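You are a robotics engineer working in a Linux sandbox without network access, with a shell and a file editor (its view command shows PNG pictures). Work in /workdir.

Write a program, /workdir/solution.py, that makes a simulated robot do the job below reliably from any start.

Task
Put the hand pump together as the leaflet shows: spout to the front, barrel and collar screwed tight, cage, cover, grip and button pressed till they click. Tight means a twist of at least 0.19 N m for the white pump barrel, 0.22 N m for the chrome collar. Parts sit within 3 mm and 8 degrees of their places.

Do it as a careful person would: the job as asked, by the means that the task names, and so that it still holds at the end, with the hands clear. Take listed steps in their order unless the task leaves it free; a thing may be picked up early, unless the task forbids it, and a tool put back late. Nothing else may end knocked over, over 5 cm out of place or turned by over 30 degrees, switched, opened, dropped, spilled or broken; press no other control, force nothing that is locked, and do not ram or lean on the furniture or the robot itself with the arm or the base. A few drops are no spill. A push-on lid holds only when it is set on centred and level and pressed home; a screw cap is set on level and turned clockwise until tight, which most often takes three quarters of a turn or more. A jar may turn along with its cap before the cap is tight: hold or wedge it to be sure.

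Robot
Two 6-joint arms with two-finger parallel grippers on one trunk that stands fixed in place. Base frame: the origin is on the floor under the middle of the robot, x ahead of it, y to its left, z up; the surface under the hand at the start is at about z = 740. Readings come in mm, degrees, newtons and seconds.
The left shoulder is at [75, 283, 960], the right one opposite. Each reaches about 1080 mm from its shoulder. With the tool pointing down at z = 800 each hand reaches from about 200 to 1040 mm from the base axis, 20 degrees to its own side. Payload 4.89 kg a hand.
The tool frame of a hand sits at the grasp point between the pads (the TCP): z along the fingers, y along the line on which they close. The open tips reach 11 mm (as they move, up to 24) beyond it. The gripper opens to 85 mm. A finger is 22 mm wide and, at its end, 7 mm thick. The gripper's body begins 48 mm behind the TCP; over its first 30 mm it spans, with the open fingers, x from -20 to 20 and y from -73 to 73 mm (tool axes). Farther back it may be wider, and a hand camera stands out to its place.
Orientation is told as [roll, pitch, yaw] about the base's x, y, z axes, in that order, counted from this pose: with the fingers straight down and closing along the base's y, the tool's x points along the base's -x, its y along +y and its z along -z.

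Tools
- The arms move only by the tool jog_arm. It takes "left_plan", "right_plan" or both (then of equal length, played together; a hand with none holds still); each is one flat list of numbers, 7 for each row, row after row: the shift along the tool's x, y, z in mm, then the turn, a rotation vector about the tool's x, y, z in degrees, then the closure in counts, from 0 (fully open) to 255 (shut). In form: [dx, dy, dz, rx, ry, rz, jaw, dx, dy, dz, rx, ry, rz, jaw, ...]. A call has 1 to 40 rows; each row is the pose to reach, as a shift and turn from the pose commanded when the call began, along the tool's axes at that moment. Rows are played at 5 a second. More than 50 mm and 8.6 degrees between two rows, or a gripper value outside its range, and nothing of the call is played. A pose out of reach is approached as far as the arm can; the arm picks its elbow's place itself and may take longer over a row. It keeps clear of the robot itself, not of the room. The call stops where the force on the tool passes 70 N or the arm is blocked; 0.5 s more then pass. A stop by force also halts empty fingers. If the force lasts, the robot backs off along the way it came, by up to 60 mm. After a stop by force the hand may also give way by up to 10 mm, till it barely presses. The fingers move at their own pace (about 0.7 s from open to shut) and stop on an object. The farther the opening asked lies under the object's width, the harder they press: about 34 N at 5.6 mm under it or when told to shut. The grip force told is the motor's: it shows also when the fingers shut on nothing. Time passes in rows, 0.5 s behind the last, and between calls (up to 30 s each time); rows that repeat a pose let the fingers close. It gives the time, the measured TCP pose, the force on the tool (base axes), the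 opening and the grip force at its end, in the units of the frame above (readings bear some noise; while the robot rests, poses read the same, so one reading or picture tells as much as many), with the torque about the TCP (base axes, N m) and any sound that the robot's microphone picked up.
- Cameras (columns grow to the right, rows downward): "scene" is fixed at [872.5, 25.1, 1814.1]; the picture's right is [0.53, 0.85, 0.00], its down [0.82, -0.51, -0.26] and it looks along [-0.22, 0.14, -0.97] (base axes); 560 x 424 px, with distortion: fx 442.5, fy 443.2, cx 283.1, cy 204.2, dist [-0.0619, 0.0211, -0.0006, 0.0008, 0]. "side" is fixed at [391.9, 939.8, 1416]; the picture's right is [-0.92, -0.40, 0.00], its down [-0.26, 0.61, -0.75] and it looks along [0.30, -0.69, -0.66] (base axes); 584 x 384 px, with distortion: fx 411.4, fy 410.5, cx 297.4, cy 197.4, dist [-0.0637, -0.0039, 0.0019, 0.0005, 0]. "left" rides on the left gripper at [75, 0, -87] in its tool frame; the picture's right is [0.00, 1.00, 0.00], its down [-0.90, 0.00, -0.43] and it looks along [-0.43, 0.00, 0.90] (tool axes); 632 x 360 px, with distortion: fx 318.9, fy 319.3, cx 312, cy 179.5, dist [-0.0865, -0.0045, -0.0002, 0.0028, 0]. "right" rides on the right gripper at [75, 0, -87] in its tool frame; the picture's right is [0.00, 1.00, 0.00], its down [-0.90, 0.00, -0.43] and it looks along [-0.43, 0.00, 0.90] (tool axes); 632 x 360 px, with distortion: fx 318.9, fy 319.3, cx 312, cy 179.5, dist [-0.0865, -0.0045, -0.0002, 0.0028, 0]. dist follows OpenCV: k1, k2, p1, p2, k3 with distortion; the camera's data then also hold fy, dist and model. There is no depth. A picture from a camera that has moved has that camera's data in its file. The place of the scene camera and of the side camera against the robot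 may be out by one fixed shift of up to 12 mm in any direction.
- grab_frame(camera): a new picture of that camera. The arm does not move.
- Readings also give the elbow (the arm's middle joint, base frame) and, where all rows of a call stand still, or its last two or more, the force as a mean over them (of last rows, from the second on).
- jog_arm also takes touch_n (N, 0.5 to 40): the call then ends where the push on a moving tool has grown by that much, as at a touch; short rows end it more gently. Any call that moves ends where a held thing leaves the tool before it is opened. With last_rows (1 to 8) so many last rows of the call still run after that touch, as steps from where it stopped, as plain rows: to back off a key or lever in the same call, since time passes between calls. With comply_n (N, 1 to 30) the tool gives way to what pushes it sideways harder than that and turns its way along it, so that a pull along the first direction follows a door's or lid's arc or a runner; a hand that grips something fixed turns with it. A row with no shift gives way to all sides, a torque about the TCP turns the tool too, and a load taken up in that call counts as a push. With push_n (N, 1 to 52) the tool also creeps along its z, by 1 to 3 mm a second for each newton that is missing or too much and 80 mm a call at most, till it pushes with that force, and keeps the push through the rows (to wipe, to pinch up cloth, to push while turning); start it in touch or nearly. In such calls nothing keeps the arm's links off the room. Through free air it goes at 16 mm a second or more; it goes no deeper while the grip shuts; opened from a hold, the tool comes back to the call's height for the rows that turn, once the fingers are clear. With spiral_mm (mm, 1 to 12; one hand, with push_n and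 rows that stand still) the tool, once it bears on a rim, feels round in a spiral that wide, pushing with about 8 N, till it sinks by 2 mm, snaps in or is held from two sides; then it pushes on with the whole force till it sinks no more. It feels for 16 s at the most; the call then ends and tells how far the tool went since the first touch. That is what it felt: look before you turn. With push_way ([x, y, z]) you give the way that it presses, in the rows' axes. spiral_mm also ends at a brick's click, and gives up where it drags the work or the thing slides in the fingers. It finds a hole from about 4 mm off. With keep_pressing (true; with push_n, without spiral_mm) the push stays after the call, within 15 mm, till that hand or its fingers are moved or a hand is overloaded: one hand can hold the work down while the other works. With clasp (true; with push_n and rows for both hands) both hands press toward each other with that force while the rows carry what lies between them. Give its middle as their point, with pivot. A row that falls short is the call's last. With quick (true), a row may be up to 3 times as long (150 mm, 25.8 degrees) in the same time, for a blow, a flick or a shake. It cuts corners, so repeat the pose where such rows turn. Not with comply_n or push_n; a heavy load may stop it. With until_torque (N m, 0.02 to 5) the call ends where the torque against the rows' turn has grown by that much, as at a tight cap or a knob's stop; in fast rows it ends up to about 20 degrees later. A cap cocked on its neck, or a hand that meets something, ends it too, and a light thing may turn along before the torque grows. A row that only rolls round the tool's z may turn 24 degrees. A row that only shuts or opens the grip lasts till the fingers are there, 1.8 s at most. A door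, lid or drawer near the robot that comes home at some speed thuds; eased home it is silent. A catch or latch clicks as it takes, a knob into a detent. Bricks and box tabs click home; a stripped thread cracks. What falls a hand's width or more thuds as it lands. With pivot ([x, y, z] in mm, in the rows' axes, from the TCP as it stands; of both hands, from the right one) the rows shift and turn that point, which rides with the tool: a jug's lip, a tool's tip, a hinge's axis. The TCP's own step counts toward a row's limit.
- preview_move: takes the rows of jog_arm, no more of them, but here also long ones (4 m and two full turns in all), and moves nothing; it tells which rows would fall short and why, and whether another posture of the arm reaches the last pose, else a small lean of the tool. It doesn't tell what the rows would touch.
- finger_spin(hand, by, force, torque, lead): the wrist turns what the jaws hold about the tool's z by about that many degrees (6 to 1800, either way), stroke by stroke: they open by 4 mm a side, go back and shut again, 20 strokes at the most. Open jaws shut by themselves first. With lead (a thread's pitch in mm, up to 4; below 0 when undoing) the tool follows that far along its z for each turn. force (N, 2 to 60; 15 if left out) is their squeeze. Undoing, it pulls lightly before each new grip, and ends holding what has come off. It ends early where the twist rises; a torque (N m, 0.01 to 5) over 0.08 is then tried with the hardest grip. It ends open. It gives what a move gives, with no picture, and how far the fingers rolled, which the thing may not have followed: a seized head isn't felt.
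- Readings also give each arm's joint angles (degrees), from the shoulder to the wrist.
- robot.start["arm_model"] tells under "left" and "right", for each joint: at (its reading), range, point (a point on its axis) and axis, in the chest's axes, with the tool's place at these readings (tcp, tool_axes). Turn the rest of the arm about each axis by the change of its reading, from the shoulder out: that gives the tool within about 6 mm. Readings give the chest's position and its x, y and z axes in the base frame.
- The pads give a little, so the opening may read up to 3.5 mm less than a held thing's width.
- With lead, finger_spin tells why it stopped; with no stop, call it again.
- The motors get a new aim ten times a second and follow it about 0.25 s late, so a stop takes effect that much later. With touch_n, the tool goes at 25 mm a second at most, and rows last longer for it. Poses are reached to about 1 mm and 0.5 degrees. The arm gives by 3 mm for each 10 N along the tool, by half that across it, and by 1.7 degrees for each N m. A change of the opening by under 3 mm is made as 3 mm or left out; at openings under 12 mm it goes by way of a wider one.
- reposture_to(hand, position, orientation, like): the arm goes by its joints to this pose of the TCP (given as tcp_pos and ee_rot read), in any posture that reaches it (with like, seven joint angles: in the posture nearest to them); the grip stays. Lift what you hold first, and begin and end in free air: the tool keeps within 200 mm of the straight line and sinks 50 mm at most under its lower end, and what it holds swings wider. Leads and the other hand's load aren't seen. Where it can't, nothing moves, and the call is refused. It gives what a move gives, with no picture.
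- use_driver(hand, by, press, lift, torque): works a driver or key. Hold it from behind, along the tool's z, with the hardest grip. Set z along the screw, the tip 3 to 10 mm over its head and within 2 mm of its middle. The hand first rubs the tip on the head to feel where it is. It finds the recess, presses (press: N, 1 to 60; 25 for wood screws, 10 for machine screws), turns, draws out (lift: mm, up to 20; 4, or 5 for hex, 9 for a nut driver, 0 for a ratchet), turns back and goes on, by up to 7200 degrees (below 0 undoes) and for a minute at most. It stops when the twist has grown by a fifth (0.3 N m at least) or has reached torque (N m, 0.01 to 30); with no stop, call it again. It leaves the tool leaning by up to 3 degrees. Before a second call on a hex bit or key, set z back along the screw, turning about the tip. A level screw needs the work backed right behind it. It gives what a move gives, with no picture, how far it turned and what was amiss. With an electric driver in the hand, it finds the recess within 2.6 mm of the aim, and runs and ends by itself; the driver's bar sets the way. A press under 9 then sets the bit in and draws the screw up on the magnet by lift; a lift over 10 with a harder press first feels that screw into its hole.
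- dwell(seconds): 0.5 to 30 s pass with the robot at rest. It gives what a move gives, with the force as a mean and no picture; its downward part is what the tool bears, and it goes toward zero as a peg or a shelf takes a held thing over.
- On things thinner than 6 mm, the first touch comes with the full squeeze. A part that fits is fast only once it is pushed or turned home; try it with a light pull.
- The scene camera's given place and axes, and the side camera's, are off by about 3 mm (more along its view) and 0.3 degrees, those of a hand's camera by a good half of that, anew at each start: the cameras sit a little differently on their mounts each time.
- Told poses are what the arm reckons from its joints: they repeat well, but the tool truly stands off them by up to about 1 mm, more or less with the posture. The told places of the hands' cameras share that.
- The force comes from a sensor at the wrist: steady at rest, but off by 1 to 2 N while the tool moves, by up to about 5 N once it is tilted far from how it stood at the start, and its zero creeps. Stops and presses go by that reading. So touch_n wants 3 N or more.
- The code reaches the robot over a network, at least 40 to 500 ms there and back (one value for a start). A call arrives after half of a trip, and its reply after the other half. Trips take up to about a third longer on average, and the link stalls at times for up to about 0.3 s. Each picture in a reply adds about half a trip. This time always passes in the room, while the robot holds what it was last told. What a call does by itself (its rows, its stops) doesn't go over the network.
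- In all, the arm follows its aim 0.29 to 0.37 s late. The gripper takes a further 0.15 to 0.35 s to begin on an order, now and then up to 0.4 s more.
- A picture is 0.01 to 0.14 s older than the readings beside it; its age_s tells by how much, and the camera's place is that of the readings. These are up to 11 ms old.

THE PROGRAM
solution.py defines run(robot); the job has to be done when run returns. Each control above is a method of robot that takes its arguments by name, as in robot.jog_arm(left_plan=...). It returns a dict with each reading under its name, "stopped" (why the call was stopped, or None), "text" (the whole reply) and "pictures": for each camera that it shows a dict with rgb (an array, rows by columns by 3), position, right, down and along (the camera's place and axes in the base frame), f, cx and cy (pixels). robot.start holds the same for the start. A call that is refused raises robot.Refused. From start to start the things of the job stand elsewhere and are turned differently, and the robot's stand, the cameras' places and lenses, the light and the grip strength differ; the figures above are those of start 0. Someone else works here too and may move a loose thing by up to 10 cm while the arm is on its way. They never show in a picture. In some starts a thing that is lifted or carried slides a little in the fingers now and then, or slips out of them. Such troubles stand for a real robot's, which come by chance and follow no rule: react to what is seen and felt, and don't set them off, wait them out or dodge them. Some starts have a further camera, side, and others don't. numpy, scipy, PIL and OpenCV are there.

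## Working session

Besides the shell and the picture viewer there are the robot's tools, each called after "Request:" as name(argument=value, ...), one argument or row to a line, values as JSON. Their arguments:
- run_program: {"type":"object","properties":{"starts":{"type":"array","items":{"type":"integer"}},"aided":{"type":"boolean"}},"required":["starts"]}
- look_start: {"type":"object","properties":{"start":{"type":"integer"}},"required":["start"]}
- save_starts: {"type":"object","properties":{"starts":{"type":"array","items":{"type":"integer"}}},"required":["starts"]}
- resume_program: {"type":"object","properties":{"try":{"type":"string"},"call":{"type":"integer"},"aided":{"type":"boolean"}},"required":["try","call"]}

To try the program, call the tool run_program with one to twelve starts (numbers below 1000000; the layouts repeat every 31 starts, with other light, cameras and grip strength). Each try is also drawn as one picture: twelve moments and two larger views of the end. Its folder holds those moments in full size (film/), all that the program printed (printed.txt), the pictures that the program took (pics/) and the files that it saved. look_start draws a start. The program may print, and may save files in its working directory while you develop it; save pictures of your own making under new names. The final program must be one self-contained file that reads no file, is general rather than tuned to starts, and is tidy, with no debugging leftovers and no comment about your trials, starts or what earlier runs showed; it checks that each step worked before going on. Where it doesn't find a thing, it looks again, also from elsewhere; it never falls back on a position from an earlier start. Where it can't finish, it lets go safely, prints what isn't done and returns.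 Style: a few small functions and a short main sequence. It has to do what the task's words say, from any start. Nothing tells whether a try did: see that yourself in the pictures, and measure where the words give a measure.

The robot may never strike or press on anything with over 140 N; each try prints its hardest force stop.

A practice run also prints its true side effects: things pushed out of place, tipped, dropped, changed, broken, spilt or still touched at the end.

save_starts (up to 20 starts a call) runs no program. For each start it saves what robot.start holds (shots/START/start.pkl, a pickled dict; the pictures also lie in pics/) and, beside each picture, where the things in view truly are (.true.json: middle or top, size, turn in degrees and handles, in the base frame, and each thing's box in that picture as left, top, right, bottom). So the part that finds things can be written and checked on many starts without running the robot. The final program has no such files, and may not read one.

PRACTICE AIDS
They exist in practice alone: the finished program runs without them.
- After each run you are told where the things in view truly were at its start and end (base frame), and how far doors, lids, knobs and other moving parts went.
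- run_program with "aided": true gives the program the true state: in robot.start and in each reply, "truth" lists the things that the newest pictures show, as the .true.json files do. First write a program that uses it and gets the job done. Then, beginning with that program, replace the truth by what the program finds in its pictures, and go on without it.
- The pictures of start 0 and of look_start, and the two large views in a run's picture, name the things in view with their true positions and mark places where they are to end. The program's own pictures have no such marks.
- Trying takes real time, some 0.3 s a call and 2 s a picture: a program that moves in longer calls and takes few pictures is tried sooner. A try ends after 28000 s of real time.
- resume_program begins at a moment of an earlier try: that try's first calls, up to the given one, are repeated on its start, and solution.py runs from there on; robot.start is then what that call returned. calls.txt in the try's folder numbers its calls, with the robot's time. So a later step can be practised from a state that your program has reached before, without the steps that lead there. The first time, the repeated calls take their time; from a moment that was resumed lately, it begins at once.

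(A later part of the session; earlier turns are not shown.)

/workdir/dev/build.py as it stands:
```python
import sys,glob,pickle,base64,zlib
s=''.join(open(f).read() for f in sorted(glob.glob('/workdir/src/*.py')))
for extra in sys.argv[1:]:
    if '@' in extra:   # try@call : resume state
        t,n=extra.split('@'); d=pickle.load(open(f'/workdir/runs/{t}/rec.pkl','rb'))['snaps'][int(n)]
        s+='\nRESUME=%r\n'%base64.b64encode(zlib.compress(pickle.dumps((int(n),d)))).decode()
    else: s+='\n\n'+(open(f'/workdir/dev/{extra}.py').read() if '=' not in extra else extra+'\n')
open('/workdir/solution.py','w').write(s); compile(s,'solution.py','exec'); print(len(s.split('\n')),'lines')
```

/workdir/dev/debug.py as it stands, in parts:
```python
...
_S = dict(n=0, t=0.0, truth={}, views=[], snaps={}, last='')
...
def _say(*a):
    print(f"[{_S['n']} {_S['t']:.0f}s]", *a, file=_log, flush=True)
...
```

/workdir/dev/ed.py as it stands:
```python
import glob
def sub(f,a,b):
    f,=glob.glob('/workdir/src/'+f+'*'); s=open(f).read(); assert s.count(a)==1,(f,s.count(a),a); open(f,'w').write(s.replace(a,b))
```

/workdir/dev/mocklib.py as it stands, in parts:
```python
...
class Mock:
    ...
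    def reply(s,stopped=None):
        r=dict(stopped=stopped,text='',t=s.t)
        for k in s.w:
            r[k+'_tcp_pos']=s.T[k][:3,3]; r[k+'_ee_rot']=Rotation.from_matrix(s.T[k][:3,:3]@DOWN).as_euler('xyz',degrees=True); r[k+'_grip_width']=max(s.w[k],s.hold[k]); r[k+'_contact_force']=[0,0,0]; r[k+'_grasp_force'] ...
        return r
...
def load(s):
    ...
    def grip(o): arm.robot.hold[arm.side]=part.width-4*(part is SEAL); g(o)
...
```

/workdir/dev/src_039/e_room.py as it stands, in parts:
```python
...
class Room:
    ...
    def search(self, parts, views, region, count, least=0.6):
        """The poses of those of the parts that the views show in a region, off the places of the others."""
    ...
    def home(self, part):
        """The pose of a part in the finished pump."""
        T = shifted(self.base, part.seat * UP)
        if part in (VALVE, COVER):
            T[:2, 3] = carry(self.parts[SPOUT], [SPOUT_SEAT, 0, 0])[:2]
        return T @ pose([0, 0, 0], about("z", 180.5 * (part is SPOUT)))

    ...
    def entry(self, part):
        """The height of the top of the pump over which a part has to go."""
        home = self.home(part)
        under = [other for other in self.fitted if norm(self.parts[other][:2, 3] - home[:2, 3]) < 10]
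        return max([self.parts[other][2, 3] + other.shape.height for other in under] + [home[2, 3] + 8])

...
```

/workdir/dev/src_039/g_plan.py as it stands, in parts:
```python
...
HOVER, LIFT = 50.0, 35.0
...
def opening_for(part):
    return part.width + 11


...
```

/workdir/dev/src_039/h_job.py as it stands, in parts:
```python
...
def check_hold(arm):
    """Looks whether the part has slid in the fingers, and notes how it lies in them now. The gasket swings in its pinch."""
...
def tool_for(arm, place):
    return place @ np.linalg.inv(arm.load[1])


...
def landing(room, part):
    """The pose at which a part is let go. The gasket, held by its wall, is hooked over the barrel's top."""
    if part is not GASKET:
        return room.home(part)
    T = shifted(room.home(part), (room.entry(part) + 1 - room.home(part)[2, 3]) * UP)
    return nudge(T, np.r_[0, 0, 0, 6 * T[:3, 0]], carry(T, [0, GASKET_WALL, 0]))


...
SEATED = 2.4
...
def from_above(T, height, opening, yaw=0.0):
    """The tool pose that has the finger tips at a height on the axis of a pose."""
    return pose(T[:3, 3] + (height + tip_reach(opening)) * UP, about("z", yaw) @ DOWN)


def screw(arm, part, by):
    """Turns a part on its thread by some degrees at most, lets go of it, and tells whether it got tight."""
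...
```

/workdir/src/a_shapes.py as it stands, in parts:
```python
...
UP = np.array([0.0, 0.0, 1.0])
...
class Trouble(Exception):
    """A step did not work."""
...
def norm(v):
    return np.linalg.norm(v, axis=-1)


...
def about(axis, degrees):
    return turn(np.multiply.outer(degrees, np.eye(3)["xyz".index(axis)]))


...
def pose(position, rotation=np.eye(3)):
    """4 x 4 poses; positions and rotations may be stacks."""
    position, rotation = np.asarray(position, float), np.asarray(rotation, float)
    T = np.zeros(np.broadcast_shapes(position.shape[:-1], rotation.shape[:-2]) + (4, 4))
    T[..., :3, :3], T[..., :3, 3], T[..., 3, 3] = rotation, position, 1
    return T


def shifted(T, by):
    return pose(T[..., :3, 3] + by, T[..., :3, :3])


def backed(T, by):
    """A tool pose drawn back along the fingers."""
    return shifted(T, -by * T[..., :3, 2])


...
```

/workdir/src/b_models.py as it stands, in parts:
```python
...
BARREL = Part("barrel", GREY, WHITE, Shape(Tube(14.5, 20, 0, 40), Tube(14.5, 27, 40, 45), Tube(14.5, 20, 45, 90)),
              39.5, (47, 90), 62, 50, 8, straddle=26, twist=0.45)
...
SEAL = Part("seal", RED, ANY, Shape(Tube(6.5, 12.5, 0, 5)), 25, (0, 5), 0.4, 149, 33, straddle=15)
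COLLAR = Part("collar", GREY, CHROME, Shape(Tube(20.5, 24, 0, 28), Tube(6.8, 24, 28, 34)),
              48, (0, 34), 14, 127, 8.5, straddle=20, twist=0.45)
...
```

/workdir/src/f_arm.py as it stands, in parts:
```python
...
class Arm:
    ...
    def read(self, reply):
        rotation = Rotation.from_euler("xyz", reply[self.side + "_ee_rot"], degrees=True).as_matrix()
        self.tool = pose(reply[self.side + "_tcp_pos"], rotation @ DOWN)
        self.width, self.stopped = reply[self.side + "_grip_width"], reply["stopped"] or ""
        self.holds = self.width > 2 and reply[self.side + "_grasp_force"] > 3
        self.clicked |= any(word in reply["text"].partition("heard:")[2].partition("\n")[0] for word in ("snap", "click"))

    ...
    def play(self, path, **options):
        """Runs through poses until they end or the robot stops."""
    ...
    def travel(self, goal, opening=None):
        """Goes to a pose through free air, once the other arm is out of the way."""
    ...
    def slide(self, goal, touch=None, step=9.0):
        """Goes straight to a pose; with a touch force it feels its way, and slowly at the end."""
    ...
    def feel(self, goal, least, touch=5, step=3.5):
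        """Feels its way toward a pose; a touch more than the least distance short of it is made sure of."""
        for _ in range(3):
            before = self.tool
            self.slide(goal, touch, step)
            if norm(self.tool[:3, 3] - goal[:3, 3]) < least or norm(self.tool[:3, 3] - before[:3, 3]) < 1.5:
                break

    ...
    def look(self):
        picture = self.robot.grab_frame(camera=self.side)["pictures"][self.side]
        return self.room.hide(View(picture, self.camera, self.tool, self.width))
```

```bash
cd /workdir; cat > /tmp/e.py <<'E'
import sys; sys.path.insert(0,'/workdir/dev')
from ed import sub
sub('f_','''        self.holds = self.width > 2 and reply[self.side + "_grasp_force"] > 3
''','''        self.squeeze, self.twist = reply[self.side + "_grasp_force"], reply[self.side + "_ft_torque"][2]
        self.holds = self.width > 2 and self.squeeze > 3
''')
sub('b_','straddle=26, twist=0.45)','straddle=26, twist=0.5)')
sub('b_','straddle=20, twist=0.45)','straddle=20, twist=0.4)')
sub('b_','twist: float = 0  # N m, if it is screwed on','twist: float = 0  # N m to which it is drawn up, if it is screwed on')
sub('h_','SEATED = 2.4\n','SEATED, TIGHT = 2.4, 0.28\n')
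sub('h_','force=30, torque=part.twist, lead=2)','force=30, torque=0.45, lead=2)')
sub('h_','''def tighten(arm, part):
    """Turns a part until its twist is reached; the barrel, which has to bear the collar's twist, once more with a new grip."""
    grasp = from_above(arm.room.home(part), part.tips, part.width)
    for _ in range(2 if part is BARREL else 1):
        arm.travel(backed(grasp, HOVER), opening_for(part) + 6)
        arm.feel(grasp, 2, step=9)
        if norm(arm.tool[:3, 3] - grasp[:3, 3]) > 4 or not screw(arm, part, 720):
            raise Trouble(f"the {part.name} does not get tight")
''','''def reach_round(arm, part):
    """Lowers the open fingers round a part that sits on its thread."""
    grasp = from_above(arm.room.home(part), part.tips, part.width)
    arm.travel(backed(grasp, HOVER), opening_for(part) + 6)
    arm.feel(grasp, 2, step=9)
    if norm(arm.tool[:3, 3] - grasp[:3, 3]) > 4:
        raise Trouble(f"the fingers do not get round the {part.name}")


def draw_up(arm, part):
    """Turns a part on in small steps until the wrist feels its twist, and tells the most that it felt."""
    zero, most = arm.twist, 0
    arm.grip(part.width - 14)
    for _ in range(24):
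        arm.play((arm.aim @ pose([0, 0, 0], about("z", 1.2)))[None])
        most = max(most, abs(arm.twist - zero))
        if most > part.twist:
            break
    arm.grip(opening_for(part) + 6)
    arm.slide(backed(arm.aim, HOVER - 10))
    return most


def tighten(arm, part):
    """Screws a part down and measures that it is tight. The barrel gets the greater twist, as it has to bear the collar's."""
    reach_round(arm, part)
    if not screw(arm, part, 720):
        raise Trouble(f"the {part.name} does not screw down")
    reach_round(arm, part)
    twist = draw_up(arm, part)
    if twist < TIGHT:
        raise Trouble(f"the {part.name} does not get tight")
    print(f"The {part.name} is tight at {twist:.2f} N m.")
''')
sub('h_','''    height = arm.tool[2, 3] - down[2, 3]
    arm.slide(shifted(down, (start + 12) * UP))
    return height
''','''    height = arm.tool[2, 3] - down[2, 3]
    if part.straddle:
        if arm.squeeze > 1.5:  # the part stands askew between the fingers
            height = max(height, 2 * SEATED)
        arm.grip(part.straddle + 10)
    arm.slide(shifted(down, (start + 12) * UP))
    return height
''')
E
python3 /tmp/e.py; grep -n "grasp_force\|ft_torque" dev/mocklib.py; python3 -c "
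import pickle; d=pickle.load(open('shots/0/start.pkl','rb')); print([k for k in d])"; cat runs/040_start131/calls.txt | sed -n 296,308p | cut -c1-200
```

```text
12:            r[k+'_tcp_pos']=s.T[k][:3,3]; r[k+'_ee_rot']=Rotation.from_matrix(s.T[k][:3,:3]@DOWN).as_euler('xyz',degrees=True); r[k+'_grip_width']=max(s.w[k],s.hold[k]); r[k+'_contact_force']=[0,0,0]; r[k+'_grasp_force']=20*(s.hold[k]>0)
['stopped', 'text', 't', 'left_tcp_pos', 'left_ee_rot', 'left_contact_force', 'left_ft_torque', 'left_grip_width', 'left_grasp_force', 'left_joint angles', 'left_elbow', 'right_tcp_pos', 'right_ee_rot', 'right_contact_force', 'right_ft_torque', 'right_grip_width', 'right_grasp_force', 'right_joint angles', 'right_elbow', 'chest position', 'chest axes', 'pictures', 'arm_model']
296 752.2 s jog_arm
297 753.8 s jog_arm
298 755.4 s jog_arm
299 756.7 s jog_arm
300 758.1 s jog_arm
301 759.3 s jog_arm
302 761.9 s jog_arm
303 763.8 s jog_arm
304 765.3 s jog_arm
305 766.6 s jog_arm
306 769.6 s jog_arm
307 769.7 s grab_frame
308 774.2 s jog_arm
```

```bash
cd /workdir; sed -i "s/r\[k+'_contact_force'\]=\[0,0,0\];/r[k+'_contact_force']=[0,0,0]; r[k+'_ft_torque']=[0,0,0];/" dev/mocklib.py
cat > dev/t_wedge.py <<'E'
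_restore0=_restore
def _restore(arms, d):
    _restore0(arms, d); _S['n']=304
    left=arms[0]; left.aim=left.tool; left.opening=15; room=left.room
    _say('WEDGE', left.width, left.squeeze)
    left.look()
    left.grip(25); left.look()
    left.slide(shifted(left.aim, 46*UP)); left.look()
    room.parts[SEAL]=shifted(room.home(SEAL), 4.8*UP)
_tighten0=tighten
def tighten(arm, part):
    if part is COLLAR: _tighten0(arm, part)
E
python3 dev/build.py debug t_wedge 040_start131@281
```

```text
1823 lines
```

Request:
resume_program(
  try="040_start131",
  call=304,
  aided=true,
)

```text
start 131: the program ran to its end; ended at 1096 s after 197 calls; force stops 0; side effects: none; picture: runs/041_start131/film.png
truly, at the start (base frame, mm): blue valve ball middle [833.0, -263.0, 756.0], turned 101.0 degrees; black gasket middle [890.0, 7.0, 742.0], turned -83.0 degrees; chrome spout middle [655.0, 388.0, 758.0], turned -77.0 degrees; green outlet valve middle [736.0, -252.0, 757.0], turned 148.0 degrees; orange plunger middle [911.0, -163.0, 789.0], turned 41.0 degrees; grey guide bush middle [605.0, -266.0, 756.0], turned 84.0 degrees; red rod seal middle [657.0, -6.0, 742.0], turned -42.0 degrees; yellow ball cage middle [600.0, -181.0, 759.0], turned -45.0 degrees; white pump barrel middle [668.0, 194.0, 785.0], turned -83.0 degrees; chrome valve cover middle [671.0, -211.0, 759.0], turned 37.0 degrees; chrome collar middle [738.0, -105.0, 765.0], turned 96.0 degrees; black ribbed grip middle [642.0, 294.0, 750.0], turned -134.0 degrees; grey grip button middle [749.0, -164.0, 763.0], turned -90.0 degrees; small draining board middle [714.0, -159.0, 750.0], turned -90.0 degrees
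truly, at the end (base frame, mm): blue valve ball middle [744.0, 80.0, 809.0], turned 120.0 degrees; black gasket middle [744.0, 81.0, 837.0], turned -103.0 degrees; chrome spout middle [709.0, 80.0, 857.0], turned -90.0 degrees; green outlet valve middle [736.0, -252.0, 757.0], turned 148.0 degrees; orange plunger middle [745.0, 80.0, 871.0], turned 58.0 degrees; grey guide bush middle [745.0, 81.0, 881.0], turned 113.0 degrees; red rod seal middle [756.0, 69.0, 901.0], turned -17.0 degrees; yellow ball cage middle [744.0, 80.0, 811.0], turned -12.0 degrees; white pump barrel middle [744.0, 80.0, 835.0], turned -69.0 degrees; chrome valve cover middle [671.0, -211.0, 759.0], turned 37.0 degrees; chrome collar middle [738.0, -105.0, 765.0], turned 96.0 degrees; black ribbed grip middle [642.0, 294.0, 750.0], turned -134.0 degrees; grey grip button middle [749.0, -164.0, 763.0], turned -90.0 degrees; red outlet valve middle [629.0, 645.0, 758.0], turned -90.0 degrees; white hose elbow middle [689.0, 600.0, 769.0], turned -90.0 degrees; blue inlet valve middle [629.0, 700.0, 758.0], turned -90.0 degrees
the fingers did not get the seal
Stopped: the seal is nowhere to be seen. Not done: seal, collar, valve, cover, grip, button
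```

```bash
cd /workdir; ls runs | tail -3; grep -v "     \." runs/041_start131/log.txt | cut -c1-200 | head -60; head -30 runs/041_start131/log.txt | cut -c1-200; ls runs/041_start131/pics | head; cat dev/show.py
```

```text
040_start131
040_start24
041_start131
[304 765s] WEDGE 16.1 3.5
[309 768s] ==== INSTALL seal last grab_frame
[345 833s] PUSHED seal 15.2 clicked False
[345 833s] pick left seal lean 0 tool tilt 0 [ 0.   0.  24.3]
[349 842s] !! TROUBLE the fingers did not get the seal ['pick']
[349 842s] recover left
[351 844s] recover right
[351 844s] ==== INSTALL seal last jog_arm
[376 886s] PUSHED seal inf clicked False
[383 900s]   examine -0.58 seal at [738.8  85.7 762.5] tilt 0.0 err [ -17.2   16.7 -138.5] true tilt 90
[411 946s] survey found 12
[433 981s] survey found 12
[455 1015s] survey found 12
[477 1051s] survey found 12
[499 1086s] survey found 12
[499 1086s] !! TROUBLE the seal is nowhere to be seen ['locate']
[501 1096s] END cpu 32
[304 765s] WEDGE 16.1 3.5
[306 767s]      . jog l 1  [744.1  80.1 913.5] [-0.1  0.1  0.2] F [ 0.   0.3 -0.1] w 25.3 0.0 
[308 768s]      . jog l 3  [744.   80.2 960.3] [-0.1  0.1  0.2] F [-0.1  0.2 -1.1] w 25.3 0.0 
[309 768s] ==== INSTALL seal last grab_frame
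[310 770s]      . jog l 3  [744.5  80.1 964.5] [ 0.3 -0.3 -0.3] F [ 0.   0.4 -0.7] w 15.2 0.1 
[311 771s]      . jog l 2  [744.3  79.9 952.5] [ 0.3 -0.3 -0.3] F [-0.3  0.8  0.1] w 15.2 0.1 
[312 773s]      . jog l 13 {'touch_n': 7} [744.5  79.4 935.7] [-0.1  0.1 -0.3] F [ 0.   0.2 -0.6] w 15.6 3.4 stopped in row 8 (left hand): the force on the tool changed by as much as was asked; the co
[313 775s]      . jog l 8 {'touch_n': 7} [744.3  79.6 934.9] [-0.1  0.1 -0.3] F [ 0.2  0.7 -0.7] w 16.1 4.3 stopped in row 4 (left hand): the force on the tool changed by as much as was asked; the com
[314 777s]      . jog l 8 {'push_n': 15} [744.3  79.4 915.1] [-0.2  0.  -0.3] F [ 0.1 -1.4  5.4] w 16.1 4.7 
[315 778s]      . jog l 2  [744.   80.2 937.1] [ 0.  -0.2  0.2] F [ 0.3 -2.  -1.5] w 16.1 5.1 
[316 781s]      . jog l 8 {'touch_n': 7} [744.8  80.  916.4] [0.1 0.1 0.2] F [-0.5 -3.   5.5] w 16.1 4.5 
[317 782s]      . jog l 1  [744.8  79.9 916.4] [0.  0.1 0.2] F [0.1 0.3 0.6] w 24.9 0.1 
[318 784s]      . jog l 3  [743.9  80.6 961.9] [ 0.   0.1 -0.3] F [ 0.5  0.4 -1. ] w 25.3 0.1 
[319 786s]      . jog l 8  [744.4  80.2 963.9] [ 0.   0.1 44.9] F [-0.1  0.6 -0.7] w 15.2 0.0 
[320 787s]      . jog l 2  [744.4  80.2 952.5] [ 0.   0.1 44.9] F [ 0.4  0.3 -0.1] w 14.7 0.0 
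[321 790s]      . jog l 13 {'touch_n': 7} [745.   79.7 934.6] [-0.1  0.1 44.9] F [0.  0.2 3.2] w 15.2 0.7 stopped in row 9 (left hand): the force on the tool changed by as much as was asked; the comma
[322 791s]      . jog l 8 {'touch_n': 7} [744.9  79.8 934.3] [-0.4  0.1 44.9] F [0.2 0.2 3.5] w 15.2 0.0 stopped in row 4 (left hand): the force on the tool changed by as much as was asked; the comman
[323 794s]      . jog l 8 {'push_n': 15} [745.4  79.6 931. ] [-0.6 -0.1 44.9] F [ 1.  -0.2 14. ] w 15.2 0.9 
[324 795s]      . jog l 2  [744.   80.5 934.5] [ 0.3 -0.2 45.4] F [ 1.2 -0.5  4.8] w 15.2 0.6 
[325 796s]      . jog l 8 {'touch_n': 7} [744.1  80.  934.3] [-0.1 -0.2 45.4] F [ 0.7 -0.1  3.7] w 15.2 0.3 stopped in row 4 (left hand): the force on the tool changed by as much as was asked; the com
[326 798s]      . jog l 1  [744.1  79.7 935.6] [ 0.  -0.2 45.4] F [1.  0.1 1.4] w 25.3 0.1 
[327 800s]      . jog l 2  [743.7  80.6 962.2] [ 0.5 -0.2 44.9] F [ 0.2  0.6 -0.8] w 25.3 0.2 
[328 803s]      . jog l 14  [744.1  79.8 964.7] [ -0.1   0.  -44.9] F [ 0.2  0.1 -0.3] w 15.2 0.2 
[329 804s]      . jog l 2  [744.1  79.8 952.5] [ -0.1   0.  -44.8] F [-0.1  0.1  0.3] w 15.2 0.1 
[330 807s]      . jog l 13 {'touch_n': 7} [744.1  79.5 933.6] [ -0.1   0.  -44.8] F [-1.1  0.2  1.4] w 15.2 0.3 stopped in row 9 (left hand): the force on the tool changed by as much as was asked; the
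[331 808s]      . jog l 7 {'touch_n': 7} [744.5  80.  933.4] [ -0.1   0.  -44.8] F [-0.9  0.3  1. ] w 15.2 0.4 stopped in row 3 (left hand): the force on the tool changed by as much as was asked; the 
[332 810s]      . jog l 8 {'push_n': 15} [744.4  79.8 930. ] [ -0.2  -0.2 -44.9] F [-1.5  1.2 13.6] w 15.6 1.7 
[333 811s]      . jog l 2  [744.1  80.2 932. ] [ -0.2   0.  -44.9] F [-0.9 -1.   2.3] w 15.6 2.0 
[334 813s]      . jog l 7 {'touch_n': 7} [744.2  80.5 931.4] [ -0.2   0.  -44.9] F [-0.8 -0.6  1.1] w 15.6 2.3 stopped in row 4 (left hand): the force on the tool changed by as much as was asked; the 
[335 814s]      . jog l 1  [744.3  80.4 930.9] [ -0.2   0.  -44.9] F [ 0.2  0.1 -0.8] w 25.5 0.1 
348_left.json
348_left.png
350_left.json
350_left.png
352_left.json
352_left.png
424_left.json
424_left.png
427_left.json
427_left.png
import sys; sys.path[:0]=['/workdir/dev']
import pickle,cv2,numpy as np
from PIL import Image
run=sys.argv[1]; d=pickle.load(open(f'/workdir/runs/{run}/rec.pkl','rb')); info={e['n']:e for e in d['views']}
ims=[]
for n in map(int,sys.argv[2:]):
    im=cv2.imdecode(info[n]['pic']['rgb'],1).copy(); cv2.putText(im,f"{n} {info[n]['by']}",(5,15),0,0.5,(255,255,0),1); ims.append(im)
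if len(ims)%2 and len(ims)>1: ims.append(0*ims[0])
Image.fromarray(np.vstack([np.hstack(ims[i:i+2]) for i in range(0,len(ims),2)])).save('/tmp/s.png')
```

```bash
cd /workdir; python3 - <<'E'
import pickle
d=pickle.load(open('runs/041_start131/rec.pkl','rb'))
for e in d['views'][:8]: print(e['n'],e['by'],e['truth'].get('seal'))
d=pickle.load(open('runs/040_start131/rec.pkl','rb'))
for e in d['views']:
    if 288<e['n']<312: print(e['n'],e['by'],e['truth'].get('seal'))
E
python3 dev/crops.py 2>&1 | tail -1; cat dev/crops.py | head -20; python3 dev/show.py 041_start131 305 307 309 347; sed -n 30,75p runs/041_start131/log.txt | cut -c1-150
```

```text
305 _restore {'name': 'red rod seal', 'centre': [745.0, 74.0, 906.0], 'size': [25.0, 25.0, 5.0], 'yaw': 0.0, 'tilt': 90, 'foot_top_z': [889.0, 924.0]}
307 _restore {'name': 'red rod seal', 'centre': [745.0, 73.0, 901.0], 'size': [25.0, 25.0, 5.0], 'yaw': 0.0, 'tilt': 90, 'foot_top_z': [884.0, 919.0]}
309 _restore {'name': 'red rod seal', 'centre': [745.0, 73.0, 901.0], 'size': [25.0, 25.0, 5.0], 'yaw': 0.0, 'tilt': 90, 'foot_top_z': [884.0, 919.0]}
378 look_at {'name': 'red rod seal', 'centre': [756.0, 69.0, 901.0], 'size': [25.0, 25.0, 5.0], 'yaw': -17.0, 'tilt': 90, 'foot_top_z': [883.0, 919.0]}
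381 look_at {'name': 'red rod seal', 'centre': [756.0, 69.0, 901.0], 'size': [25.0, 25.0, 5.0], 'yaw': -17.0, 'tilt': 90, 'foot_top_z': [883.0, 919.0]}
383 look_at {'name': 'red rod seal', 'centre': [756.0, 69.0, 901.0], 'size': [25.0, 25.0, 5.0], 'yaw': -17.0, 'tilt': 90, 'foot_top_z': [883.0, 919.0]}
385 look_at {'name': 'red rod seal', 'centre': [756.0, 69.0, 901.0], 'size': [25.0, 25.0, 5.0], 'yaw': -17.0, 'tilt': 90, 'foot_top_z': [883.0, 919.0]}
387 look_at {'name': 'red rod seal', 'centre': [756.0, 69.0, 901.0], 'size': [25.0, 25.0, 5.0], 'yaw': -17.0, 'tilt': 90, 'foot_top_z': [883.0, 919.0]}
289 pick {'name': 'red rod seal', 'centre': [657.0, -6.0, 742.0], 'size': [25.0, 25.0, 5.0], 'yaw': -42.0, 'tilt': 0, 'foot_top_z': [740.0, 745.0]}
295 check_hold {'name': 'red rod seal', 'centre': [744.0, 80.0, 945.0], 'size': [25.0, 25.0, 5.0], 'yaw': -45.0, 'tilt': 0, 'foot_top_z': [942.0, 947.0]}
307 look_at {'name': 'red rod seal', 'centre': [790.0, -20.0, 742.0], 'size': [25.0, 25.0, 5.0], 'yaw': 172.0, 'tilt': 0, 'foot_top_z': [740.0, 745.0]}
309 look_at {'name': 'red rod seal', 'centre': [790.0, -20.0, 742.0], 'size': [25.0, 25.0, 5.0], 'yaw': 172.0, 'tilt': 0, 'foot_top_z': [740.0, 745.0]}
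IndexError: list index out of range
import sys; sys.path[:0]=['/workdir/dev']
from lib import *
# crops.py part half run:n,n,n run:n...   (part centre from truth if there, else from belief)
part,half=PART[sys.argv[1]],float(sys.argv[2]); ims=[]
for arg in sys.argv[3:]:
    run,ns=arg.split(':'); V,info,room,at=recorded(run)
    for n in map(int,ns.split(',')):
        v=V[n]; e=info[n]; T=e['tool']@e['load'][1] if e['load'] else e['parts'].get(part.name)
        c=np.array(e['truth'][part.name]['centre'])-[0,.8,0] if part.name in e['truth'] else carry(T,part.shape.middle)
        im=crop(v,v.rgb,c,half,250,[(part.shape,T,(255,0,255))]*(T is not None and bool(int(__import__('os').environ.get('O',0)))))
        cv2.putText(im,f"{run[:3]}.{run[9:]} {n}",(3,12),0,0.45,(255,255,0),1); ims.append(im)
k=min(5,len(ims)); ims+=[0*ims[0]]*(-len(ims)%k)
Image.fromarray(np.vstack([np.hstack(ims[i:i+k]) for i in range(0,len(ims),k)])).save('/tmp/s.png')
[335 814s]      . jog l 1  [744.3  80.4 930.9] [ -0.2   0.  -44.9] F [ 0.2  0.1 -0.8] w 25.5 0.1 
[336 816s]      . jog l 3  [744.2  80.  964.1] [ -0.1   0.4 -45.4] F [ 0.   0.5 -0.4] w 25.5 0.1 
[337 820s]      . jog l 20  [744.2  79.9 964. ] [ 0.3 -0.2 89.8] F [ 0.   0.6 -0.9] w 15.6 0.0 
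[338 821s]      . jog l 2  [744.4  80.  952.3] [ 0.3 -0.2 89.8] F [0.  0.2 0.2] w 15.2 0.1 
[339 824s]      . jog l 13 {'touch_n': 7} [745.   80.  934.4] [-0.5 -0.1 90.3] F [0.2 0.3 1.6] w 15.6 0.2 stopped in row 9 (left hand): the force on t
[340 825s]      . jog l 8 {'touch_n': 7} [745.8  80.2 933.4] [-0.6 -0.2 90.3] F [0.7 0.6 2.3] w 15.6 0.1 stopped in row 5 (left hand): the force on th
[341 828s]      . jog l 8 {'push_n': 15} [746.5  80.1 929.8] [-0.7  0.1 90.3] F [ 3.1  0.  13.7] w 15.6 1.4 
[342 829s]      . jog l 2  [742.6  80.  933.3] [ 0.2 -0.2 89.8] F [1.3 0.9 3.7] w 15.6 0.7 
[343 830s]      . jog l 7 {'touch_n': 7} [743.7  80.  933.5] [-0.1 -0.1 89.7] F [0.7 0.2 2.8] w 15.6 0.0 stopped in row 3 (left hand): the force on th
[344 832s]      . jog l 1  [743.   80.4 933.4] [ 0.5 -0.1 89.7] F [0.8 0.3 2.4] w 25.5 0.1 
[345 833s]      . jog l 3  [744.   80.5 963.3] [ 0.6 -0.1 89.7] F [ 0.4  0.2 -0.7] w 25.5 0.0 
[345 833s] PUSHED seal 15.2 clicked False
[345 833s] pick left seal lean 0 tool tilt 0 [ 0.   0.  24.3]
[346 837s]      . jog l 16  [744.   80.5 977.5] [  0.2   0.2 -15.1] F [ 0.1  0.2 -0.6] w 36.3 0.0 
[347 838s]      . jog l 2  [743.9  80.4 952.7] [  0.2   0.2 -15.1] F [-0.1  0.1 -0.2] w 36.3 0.0 
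[348 840s]      . jog l 6 {'touch_n': 4} [743.9  80.4 926.4] [  0.2   0.3 -15.1] F [ 0.5 -0.3 -0.2] w 36.3 0.1 
[349 842s]      . jog l 1  [743.8  80.4 926.5] [  0.2   0.3 -15.1] F [ 0.2 -0.2  0.3] w 17.6 0.1 
[349 842s] !! TROUBLE the fingers did not get the seal ['pick']
[349 842s] recover left
[350 843s]      . jog l 1  [743.9  80.4 926.5] [  0.2   0.3 -15.1] F [0.2 0.  0.2] w 25.5 0.1 
[351 844s]      . jog l 3  [744.   80.2 966.2] [  0.2   0.3 -15.1] F [ 0.   0.  -1.3] w 25.5 0.1 
[351 844s] recover right
[351 844s] ==== INSTALL seal last jog_arm
[352 846s]      . jog l 4  [743.9  80.3 964.1] [-0.1 -0.2  0. ] F [-0.2  0.6 -0.6] w 15.6 0.0 
[353 847s]      . jog l 2  [744.   80.  951.8] [-0.1 -0.1 -0.1] F [-0.3 -0.1 -0.1] w 15.6 0.0 
[354 850s]      . jog l 13 {'touch_n': 7} [744.5  79.5 935.2] [-0.2 -0.2 -0.1] F [0.1 0.  2.7] w 15.6 1.1 stopped in row 9 (left hand): the force on t
[355 851s]      . jog l 8 {'touch_n': 7} [744.8  78.9 935.4] [-0.3 -0.3 -0.1] F [-0.1  0.1  6.3] w 15.6 0.0 stopped in row 4 (left hand): the force on
[356 853s]      . jog l 8 {'push_n': 15} [744.9  79.1 936.8] [-0.6 -0.5 -0.1] F [-1.4 -1.7 14.4] w 15.6 1.1 
[357 854s]      . jog l 2  [744.8  79.5 937.1] [-0.1  0.  -0.2] F [ 0.2 -0.5  6. ] w 15.6 0.5 
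[358 856s]      . jog l 8 {'touch_n': 7} [744.3  79.3 937.1] [-0.1 -0.1 -0.2] F [ 0.6 -0.2  1.3] w 15.6 0.1 stopped in row 3 (left hand): the force on
[359 857s]      . jog l 1  [744.2  80.3 936.7] [-0.1  0.   0.3] F [-0.2 -0.2  0. ] w 24.4 0.1 
[360 858s]      . jog l 2  [744.1  80.4 964.3] [-0.1 -0.1  0.3] F [-0.1  1.  -0.8] w 24.4 0.0 
[361 861s]      . jog l 8  [744.   80.2 964.1] [ 0.2  0.2 44.9] F [ 0.3  0.  -0.5] w 14.3 0.0 
[362 862s]      . jog l 2  [743.7  80.3 951.9] [ 0.2  0.2 44.9] F [0.1 0.3 0.1] w 14.3 0.0 
[363 864s]      . jog l 13 {'touch_n': 7} [744.6  79.6 935.4] [ 0.   0.1 44.9] F [0.1 0.1 3. ] w 14.3 0.1 stopped in row 9 (left hand): the force on t
[364 866s]      . jog l 8 {'touch_n': 7} [744.3  79.8 935. ] [-0.3  0.1 44.9] F [-0.2 -0.2  3.5] w 14.3 0.0 stopped in row 4 (left hand): the force on
[365 868s]      . jog l 8 {'push_n': 15} [743.9  79.9 931.6] [-0.4  0.  44.8] F [-0.5 -0.1 14.5] w 14.3 0.1 
[366 869s]      . jog l 2  [744.4  80.  934.9] [ 0.4  0.  45.3] F [-0.4 -0.2  4.2] w 14.3 0.1 
[367 871s]      . jog l 8 {'touch_n': 7} [745.2  79.8 934.8] [ 0.  -0.1 45.3] F [-0.4  0.3  2.6] w 14.3 0.0 stopped in row 4 (left hand): the force on
[368 872s]      . jog l 1  [744.7  80.1 934.8] [ 0.3 -0.1 45.4] F [-0.1 -0.1  3.3] w 25.5 0.5 
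[369 873s]      . jog l 2  [743.9  80.7 962.8] [ 0.4 -0.1 44.9] F [ 0.2  0.1 -0.3] w 25.5 0.2 
[370 877s]      . jog l 14  [744.   80.4 962.8] [  0.1   0.4 -44.9] F [ 0.2  0.  -0.6] w 15.6 0.0 
[371 878s]      . jog l 2  [743.9  80.4 951.1] [  0.    0.  -44.9] F [-0.3  0.   0.3] w 15.6 0.0 
[372 880s]      . jog l 13 {'touch_n': 7} [743.6  80.  932. ] [  0.    0.  -44.9] F [ 0.2  0.3 -0.8] w 15.6 1.0 stopped in row 9 (left hand): the forc
[373 882s]      . jog l 7 {'touch_n': 7} [744.   80.2 927.7] [  0.    0.  -44.9] F [-0.1  0.1 -0.6] w 16.5 3.0 stopped in row 5 (left hand): the force
[374 884s]      . jog l 6 {'touch_n': 7} [744.4  79.7 913.6] [  0.    0.  -44.9] F [-0.4  0.6  0.3] w 15.6 0.0 Traceback (most recent call last):
  File "/workdir/dev/show.py", line 7, in <module>
    im=cv2.imdecode(info[n]['pic']['rgb'],1).copy(); cv2.putText(im,f"{n} {info[n]['by']}",(5,15),0,0.5,(255,255,0),1); ims.append(im)
                    ~~~~^^^
KeyError: 347
```

View /tmp/s.png

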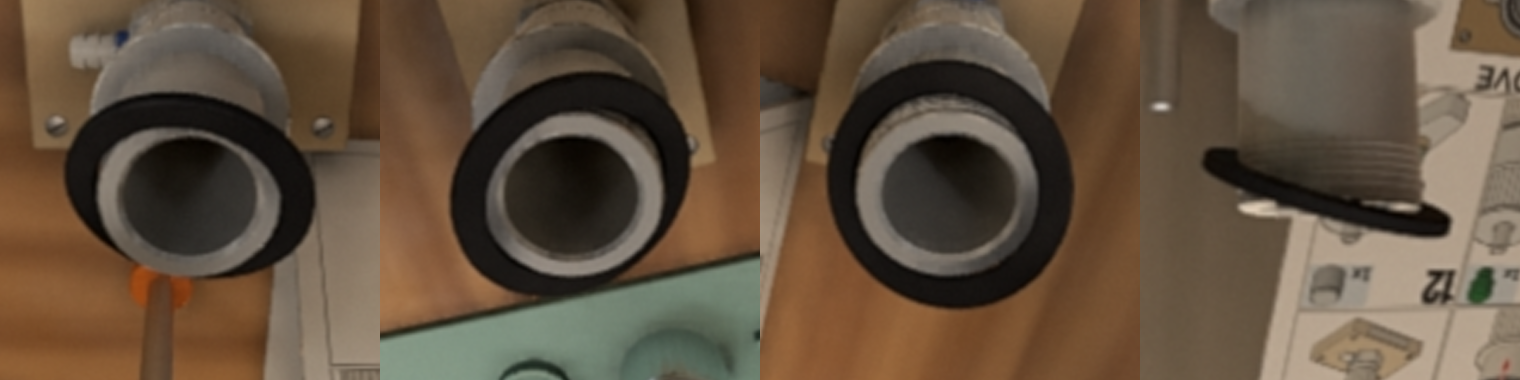

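```bash
cd /workdir; python3 dev/show.py 041_start131 305 307 378 381
```

```text
(no output)
```

View /tmp/s.png

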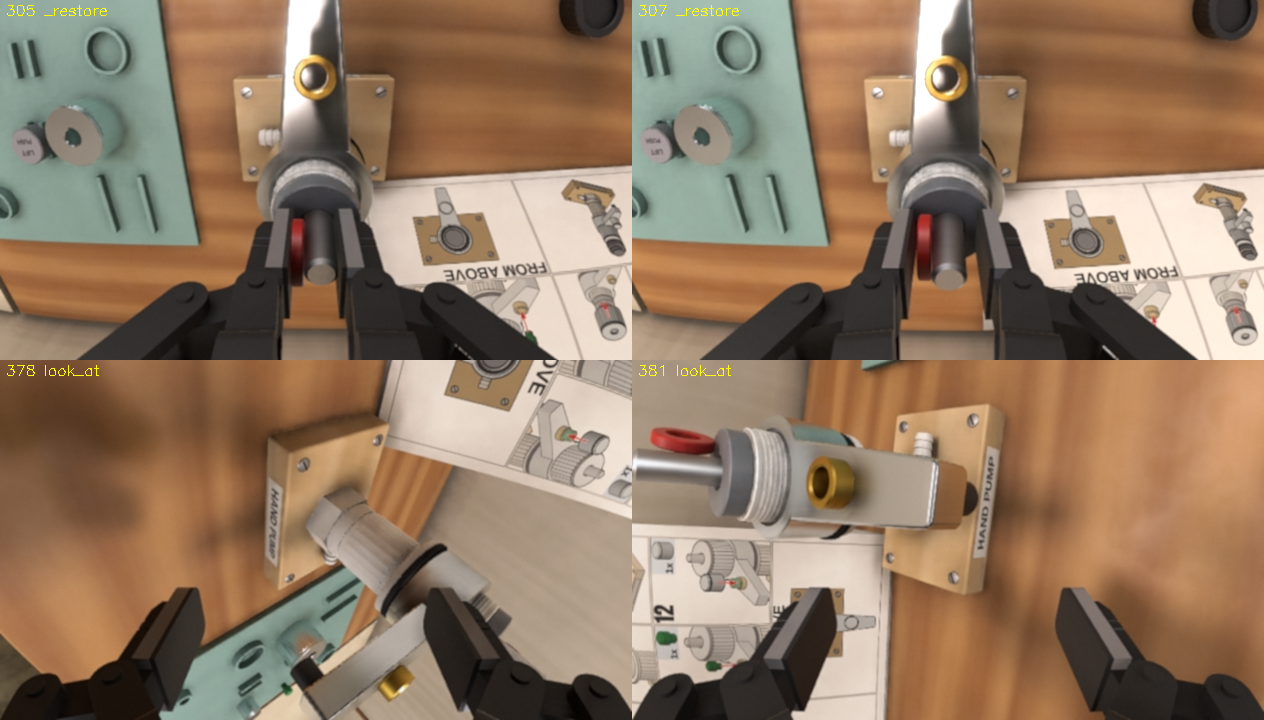

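```bash
cd /workdir; python3 - <<'E'
import re,glob
for d in sorted(glob.glob('runs/02[89]_*')+glob.glob('runs/03[0-8]_*')+glob.glob('runs/040_*')):
    try: L=open(d+'/log.txt').read().split('\n')
    except: continue
    for i,l in enumerate(L):
        if 'seated seal' in l:
            j=i
            while j>0 and 'seat seal' not in L[j]: j-=1
            seg=L[j:i]
            hold=[re.search(r'err (\[.*?\])',x)[1] for x in seg if ' hold ' in x and 'err' in x]
            ws=[re.search(r"(\[[^\]]*\]) \[[^\]]*\] F (\[.*?\]) w (\S+) (\S+)",x) for x in seg]
            ws=[m for m in ws if m]
            k=i
            while k<len(L)-1 and 'PUSHED' not in L[k]: k+=1
            pr=[re.search(r"(\S+)\] \[[^\]]*\] F (\[.*?\]) w (\S+) (\S+)",x) for x in L[i:k] if 'touch' in x or 'push' in x]
            print(d[5:],l.split('seal')[1],hold,'w0',ws[0][3],'w',ws[-1][3],ws[-1][4],'F',ws[-1][2],'n',len(ws),'| press',[m[1] for m in pr if m])
E
```

```text
028_start0  [ 0.1 -0.4 29.7] ['[ 1.1 -0.8  0.6]'] w0 19.7 w 23.5 24.6 F [ 0.5 -0.1  0.5] n 3 | press ['918.2']
028_start1  [-0.2  0.3 25.8] ['[-1.  -0.4 -2.7]'] w0 20.0 w 24.4 31.7 F [-0.1 -0.1 -0.2] n 3 | press ['918.1']
028_start2  [ 0.6 -0.2 29.7] ['[0.3 0.1 0.2]'] w0 19.2 w 23.1 32.2 F [ 0.7 -0.5 -0.3] n 3 | press ['917.7']
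028_start3  [-0.5  0.2 28.5] ['[ 0.2 -0.2  0.3]'] w0 19.6 w 24.0 30.9 F [ 0.5 -0.3  0. ] n 3 | press ['917.4']
028_start7  [ 0.7 -0.1 27.8] ['[-0.2 -1.2 -0.6]'] w0 20.4 w 24.4 29.6 F [ 0.   0.  -0.8] n 3 | press ['918.4']
029_start12  [-0.6  0.3 24.3] ['[-0.5  0.4 -3.7]'] w0 20.3 w 24.5 28.8 F [ 0.5  1.2 -0.2] n 3 | press ['918.6']
029_start13  [ 0.9 -0.2 29.9] ['[-0.3  0.2 -0. ]'] w0 19.2 w 19.2 14.1 F [-0.4 -0.7  1.2] n 3 | press ['918.3']
029_start17  [ 0.2  0.3 28.2] ['[ 0.1 -1.3 -0.3]'] w0 20.0 w 24.3 25.5 F [ 0.9  0.2 -0.4] n 3 | press ['918.3']
029_start8  [-0.3 -0.3 29.4] ['[-0.4  0.3 -0.3]'] w0 18.9 w 23.3 25.2 F [-1.4  0.1  0.4] n 3 | press ['918.2']
029_start9  [ 0.3  0.1 28.8] ['[-0.1 -0.3 -0.2]'] w0 19.1 w 23.8 30.7 F [-0.4  0.2  0.4] n 3 | press ['918.3']
032_start11  [ 0.2 -0.3 30. ] ['[-0.4 -0.   0.3]'] w0 20.0 w 23.7 26.4 F [0.8 0.9 0.6] n 3 | press ['918.4']
032_start15  [ 0.3 -0.  29.6] ['[ 0.4 -1.2  0.4]'] w0 19.6 w 23.5 31.2 F [0.5 0.7 0.2] n 3 | press ['919.1']
032_start16  [ 0.3 -0.1 29.5] ['[-0.  -0.7  0.1]'] w0 19.2 w 24.0 30.2 F [0.  0.1 0.2] n 3 | press ['918.3']
032_start4  [-0.3 -0.2 28.8] ['[ 0.  -0.5 -0.1]'] w0 19.5 w 24.2 37.3 F [-0.2  0.   0.3] n 3 | press ['918.5']
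032_start5  [-0.1 -0.  28.5] ['[-0.5 -0.3  0.3]'] w0 19.5 w 23.9 25.3 F [-0.6  0.4  0.9] n 3 | press ['918.4']
032_start6  [-0.   0.1 30.3] ['[-0.6  0.9 -0.1]'] w0 19.3 w 23.6 36.1 F [ 1.1 -0.5  0.6] n 3 | press ['945.8', '918.7']
033_start18  [ 0.1 -0.3 28.4] ['[-0.2  0.2 -0.7]'] w0 19.6 w 24.4 28.8 F [-0.7 -0.4  0.1] n 3 | press ['918.1']
033_start20  [-0.5 -0.3 28.2] ['[-0.5 -0.1 -0.5]'] w0 20.0 w 24.4 36.3 F [-0.2  0.   0. ] n 3 | press ['917.5']
033_start21  [-0.1 -0.1 28.8] ['[-0.5 -0.5 -0.1]'] w0 19.2 w 24.0 62.1 F [ 0.   0.1 -0.3] n 3 | press ['918.7']
033_start22  [-0.  -0.5 30.3] ['[ 0.9  0.2 -0.3]'] w0 19.2 w 19.2 13.7 F [0.  0.3 0.8] n 3 | press ['918.4']
033_start24  [ 0.1 -0.1 28.9] ['[-0.4 -0.6 -0.2]'] w0 19.9 w 24.5 24.8 F [-0.1  0.   0.7] n 3 | press ['918.5']
033_start25  [ 0.3 -0.2 30.1] ['[ 0.1  0.1 -0. ]'] w0 19.5 w 23.1 26.1 F [0.3 0.1 1.2] n 3 | press ['917.8']
033_start26  [ 0.2 -0.1 28.3] ['[-0.2 -0.6 -0.4]'] w0 19.5 w 23.7 19.4 F [0.8 0.  0.1] n 3 | press ['918.9']
037_start103  [-0.1  0.3 32.8] ['[-0.2  0.1  2.3]'] w0 18.8 w 18.8 15.0 F [-0.2  0.6  0.7] n 3 | press ['918.4']
037_start107  [ 0.4 -0.1 29.8] ['[-0.2  0.5  0.3]'] w0 18.7 w 22.9 28.5 F [0.6 0.2 0.4] n 3 | press ['918.3']
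037_start112  [-0.1 -0.  30. ] ['[-0.3 -0.1  0.3]'] w0 19.6 w 19.6 10.1 F [0.6 0.5 0.4] n 3 | press ['918.2']
037_start120  [ 0.4 -1.2 30.5] ['[-0.5  0.3  0.3]'] w0 20.1 w 20.1 11.5 F [0.6 0.  1.2] n 3 | press ['918.2']
037_start121  [ 0.2 -0.3 29. ] ['[0.2 0.  0.4]'] w0 19.6 w 24.4 32.6 F [ 0.6 -0.4 -0.2] n 3 | press ['918.5']
037_start122  [-0.6 -0.1 29. ] ['[-0.3  0.3 -0. ]'] w0 19.7 w 24.5 31.5 F [ 0.8 -0.6  0.2] n 3 | press ['918.2']
037_start123  [-0.2 -0.4 29.9] ['[ 0.3 -0.5  0.1]'] w0 19.6 w 23.3 29.0 F [1.2 0.1 0.4] n 3 | press ['918.2']
037_start24  [ 0.4 -0.2 28.5] ['[ 0.2 -0.   0.4]'] w0 19.9 w 24.5 22.6 F [-0.8 -0.3  0.1] n 3 | press ['918.2']
038_start124  [ 0.1 -0.2 30.1] ['[-0.9  0.7  0.3]'] w0 19.2 w 23.2 25.5 F [ 0.  -0.2 -0.1] n 3 | press ['917.5']
038_start125  [ 0.2  0.7 29.8] ['[ 0.8  0.5 -0.5]'] w0 19.6 w 24.4 35.1 F [0.7 0.2 1.1] n 3 | press ['917.5']
038_start126  [ 0.4 -0.1 28.6] ['[ 0.3 -0.3 -0.3]'] w0 20.5 w 24.1 23.8 F [ 0.6  0.9 -0.4] n 3 | press ['918.6']
038_start127  [ 0.2 -0.4 30. ] ['[-0.3 -0.1  0.2]'] w0 19.1 w 24.1 49.0 F [-0.3 -0.3  0.9] n 3 | press ['918.2']
038_start131  [ 0.7 -0.4 29. ] ['[ 0.  -0.4 -0.4]'] w0 19.1 w 23.5 45.0 F [ 0.   1.  -0.4] n 3 | press ['918.2']
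038_start137  [ 0.   0.1 29. ] ['[-0.1  0.5  0.1]'] w0 19.6 w 23.6 32.6 F [0.  0.7 0. ] n 3 | press ['918.2']
040_start1012  [ 0.8  0.  29.1] ['[ 0.1 -0.  -0.4]'] w0 19.6 w 23.9 26.0 F [ 0.4 -0.2 -0.4] n 3 | press ['918.7']
040_start1015  [ 0.1 -0.3 30.1] ['[0.2 0.8 0.6]'] w0 18.8 w 23.6 43.4 F [-0.1 -0.4 -0.7] n 3 | press ['917.9']
040_start1018  [-0.1 -0.2 29.6] ['[-0.2  0.2 -0.2]'] w0 19.2 w 23.7 29.3 F [-0.7  1.4 -0.9] n 3 | press ['918.4']
040_start126  [ 0.2  0.2 -0.1] ['[-0.5 -0.4  0.3]'] w0 20.5 w 24.8 31.8 F [-0.3  0.6  1.2] n 3 | press ['918.5']
040_start131  [ 0.  -0.2 30.2] ['[-0.   0.  -0.4]'] w0 18.7 w 18.7 13.6 F [-0.4  0.4  0.2] n 3 | press ['928.6']
040_start24  [-0.2 -0.1 28.2] ['[ 0.6 -0.4 -0. ]'] w0 19.9 w 24.5 22.4 F [-0.2  0.   0.4] n 3 | press ['918.2']
```

```bash
cd /workdir; cat > dev/t_seal.py <<'E'
def seat(arm, part):
    room = arm.room
    place = landing(room, part)
    over = room.entry(part) - place[2, 3]
    arm.travel(tool_for(arm, shifted(place, (over + 22) * UP)))
    check_hold(arm)
    def peek():
        arm.robot.grab_frame(camera='left'); t=_S['truth'].get('seal'); return f"{t['centre']} t{t['tilt']}"
    for dx,dy in [(0,0),(0,0),(0,.7),(0,-.7),(.7,0),(-.7,0),(0,0),(0,1.4),(0,-1.4),(1.4,0),(-1.4,0),(0,0),(0,2.1),(0,-2.1),(2.1,0),(-2.1,0),(0,0)]:
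        goal = tool_for(arm, shifted(place, [dx,dy,0]))
        arm.slide(shifted(goal, (over + 5) * UP))
        out=[f'w{arm.width}']
        for k in range(4):
            arm.slide(shifted(goal, -4*UP), 5, 3.5)
            h=(arm.tool @ arm.load[1])[2, 3]-place[2,3]
            out.append(f'{h:.1f}/w{arm.width}')
            if h<20: break
        out.append(peek())
        arm.slide(shifted(goal, (over + 8) * UP), touch=15)
        out.append(f'up {bool(arm.stopped)} w{arm.width} '+peek())
        _say('SEAL',dx,dy,*out)
    raise SystemExit
def tighten(arm, part): pass
E
python3 dev/build.py debug t_seal 040_start131@281
```

```text
1834 lines
```

Request:
resume_program(
  try="040_start131",
  call=281,
  aided=true,
)

```text
start 131: the program ran to its end; ended at 891 s after 123 calls; force stops 0; side effects: hp seal is still touched; picture: runs/042_start131/film.png
truly, at the start (base frame, mm): blue valve ball middle [833.0, -263.0, 756.0], turned 101.0 degrees; black gasket middle [890.0, 7.0, 742.0], turned -83.0 degrees; chrome spout middle [655.0, 388.0, 758.0], turned -77.0 degrees; green outlet valve middle [736.0, -252.0, 757.0], turned 148.0 degrees; orange plunger middle [911.0, -163.0, 789.0], turned 41.0 degrees; grey guide bush middle [605.0, -266.0, 756.0], turned 84.0 degrees; red rod seal middle [657.0, -6.0, 742.0], turned -42.0 degrees; yellow ball cage middle [600.0, -181.0, 759.0], turned -45.0 degrees; white pump barrel middle [668.0, 194.0, 785.0], turned -83.0 degrees; chrome valve cover middle [671.0, -211.0, 759.0], turned 37.0 degrees; chrome collar middle [738.0, -105.0, 765.0], turned 96.0 degrees; black ribbed grip middle [642.0, 294.0, 750.0], turned -134.0 degrees; grey grip button middle [749.0, -164.0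, 763.0], turned -90.0 degrees; small draining board middle [714.0, -159.0, 750.0], turned -90.0 degrees
truly, at the end (base frame, mm): blue valve ball middle [744.0, 80.0, 809.0], turned 120.0 degrees; black gasket middle [744.0, 81.0, 837.0], turned -103.0 degrees; chrome spout middle [709.0, 80.0, 857.0], turned -90.0 degrees; green outlet valve middle [736.0, -252.0, 757.0], turned 148.0 degrees; orange plunger middle [744.0, 81.0, 871.0], turned 55.0 degrees; grey guide bush middle [744.0, 80.0, 881.0], turned 123.0 degrees; red rod seal middle [744.0, 80.0, 931.0], turned -96.0 degrees; yellow ball cage middle [744.0, 80.0, 811.0], turned -12.0 degrees; white pump barrel middle [744.0, 80.0, 835.0], turned -69.0 degrees; chrome valve cover middle [671.0, -211.0, 759.0], turned 37.0 degrees; chrome collar middle [738.0, -105.0, 765.0], turned 96.0 degrees; black ribbed grip middle [642.0, 294.0, 750.0], turned -134.0 degrees; grey grip button middle [749.0, -164.0, 763.0], turned -90.0 degrees; hand pump leaflet middle [878.0, 331.0, 873.0], turned -86.0 degrees; small draining board middle [714.0, -159.0, 750.0], turned -90.0 degrees
```

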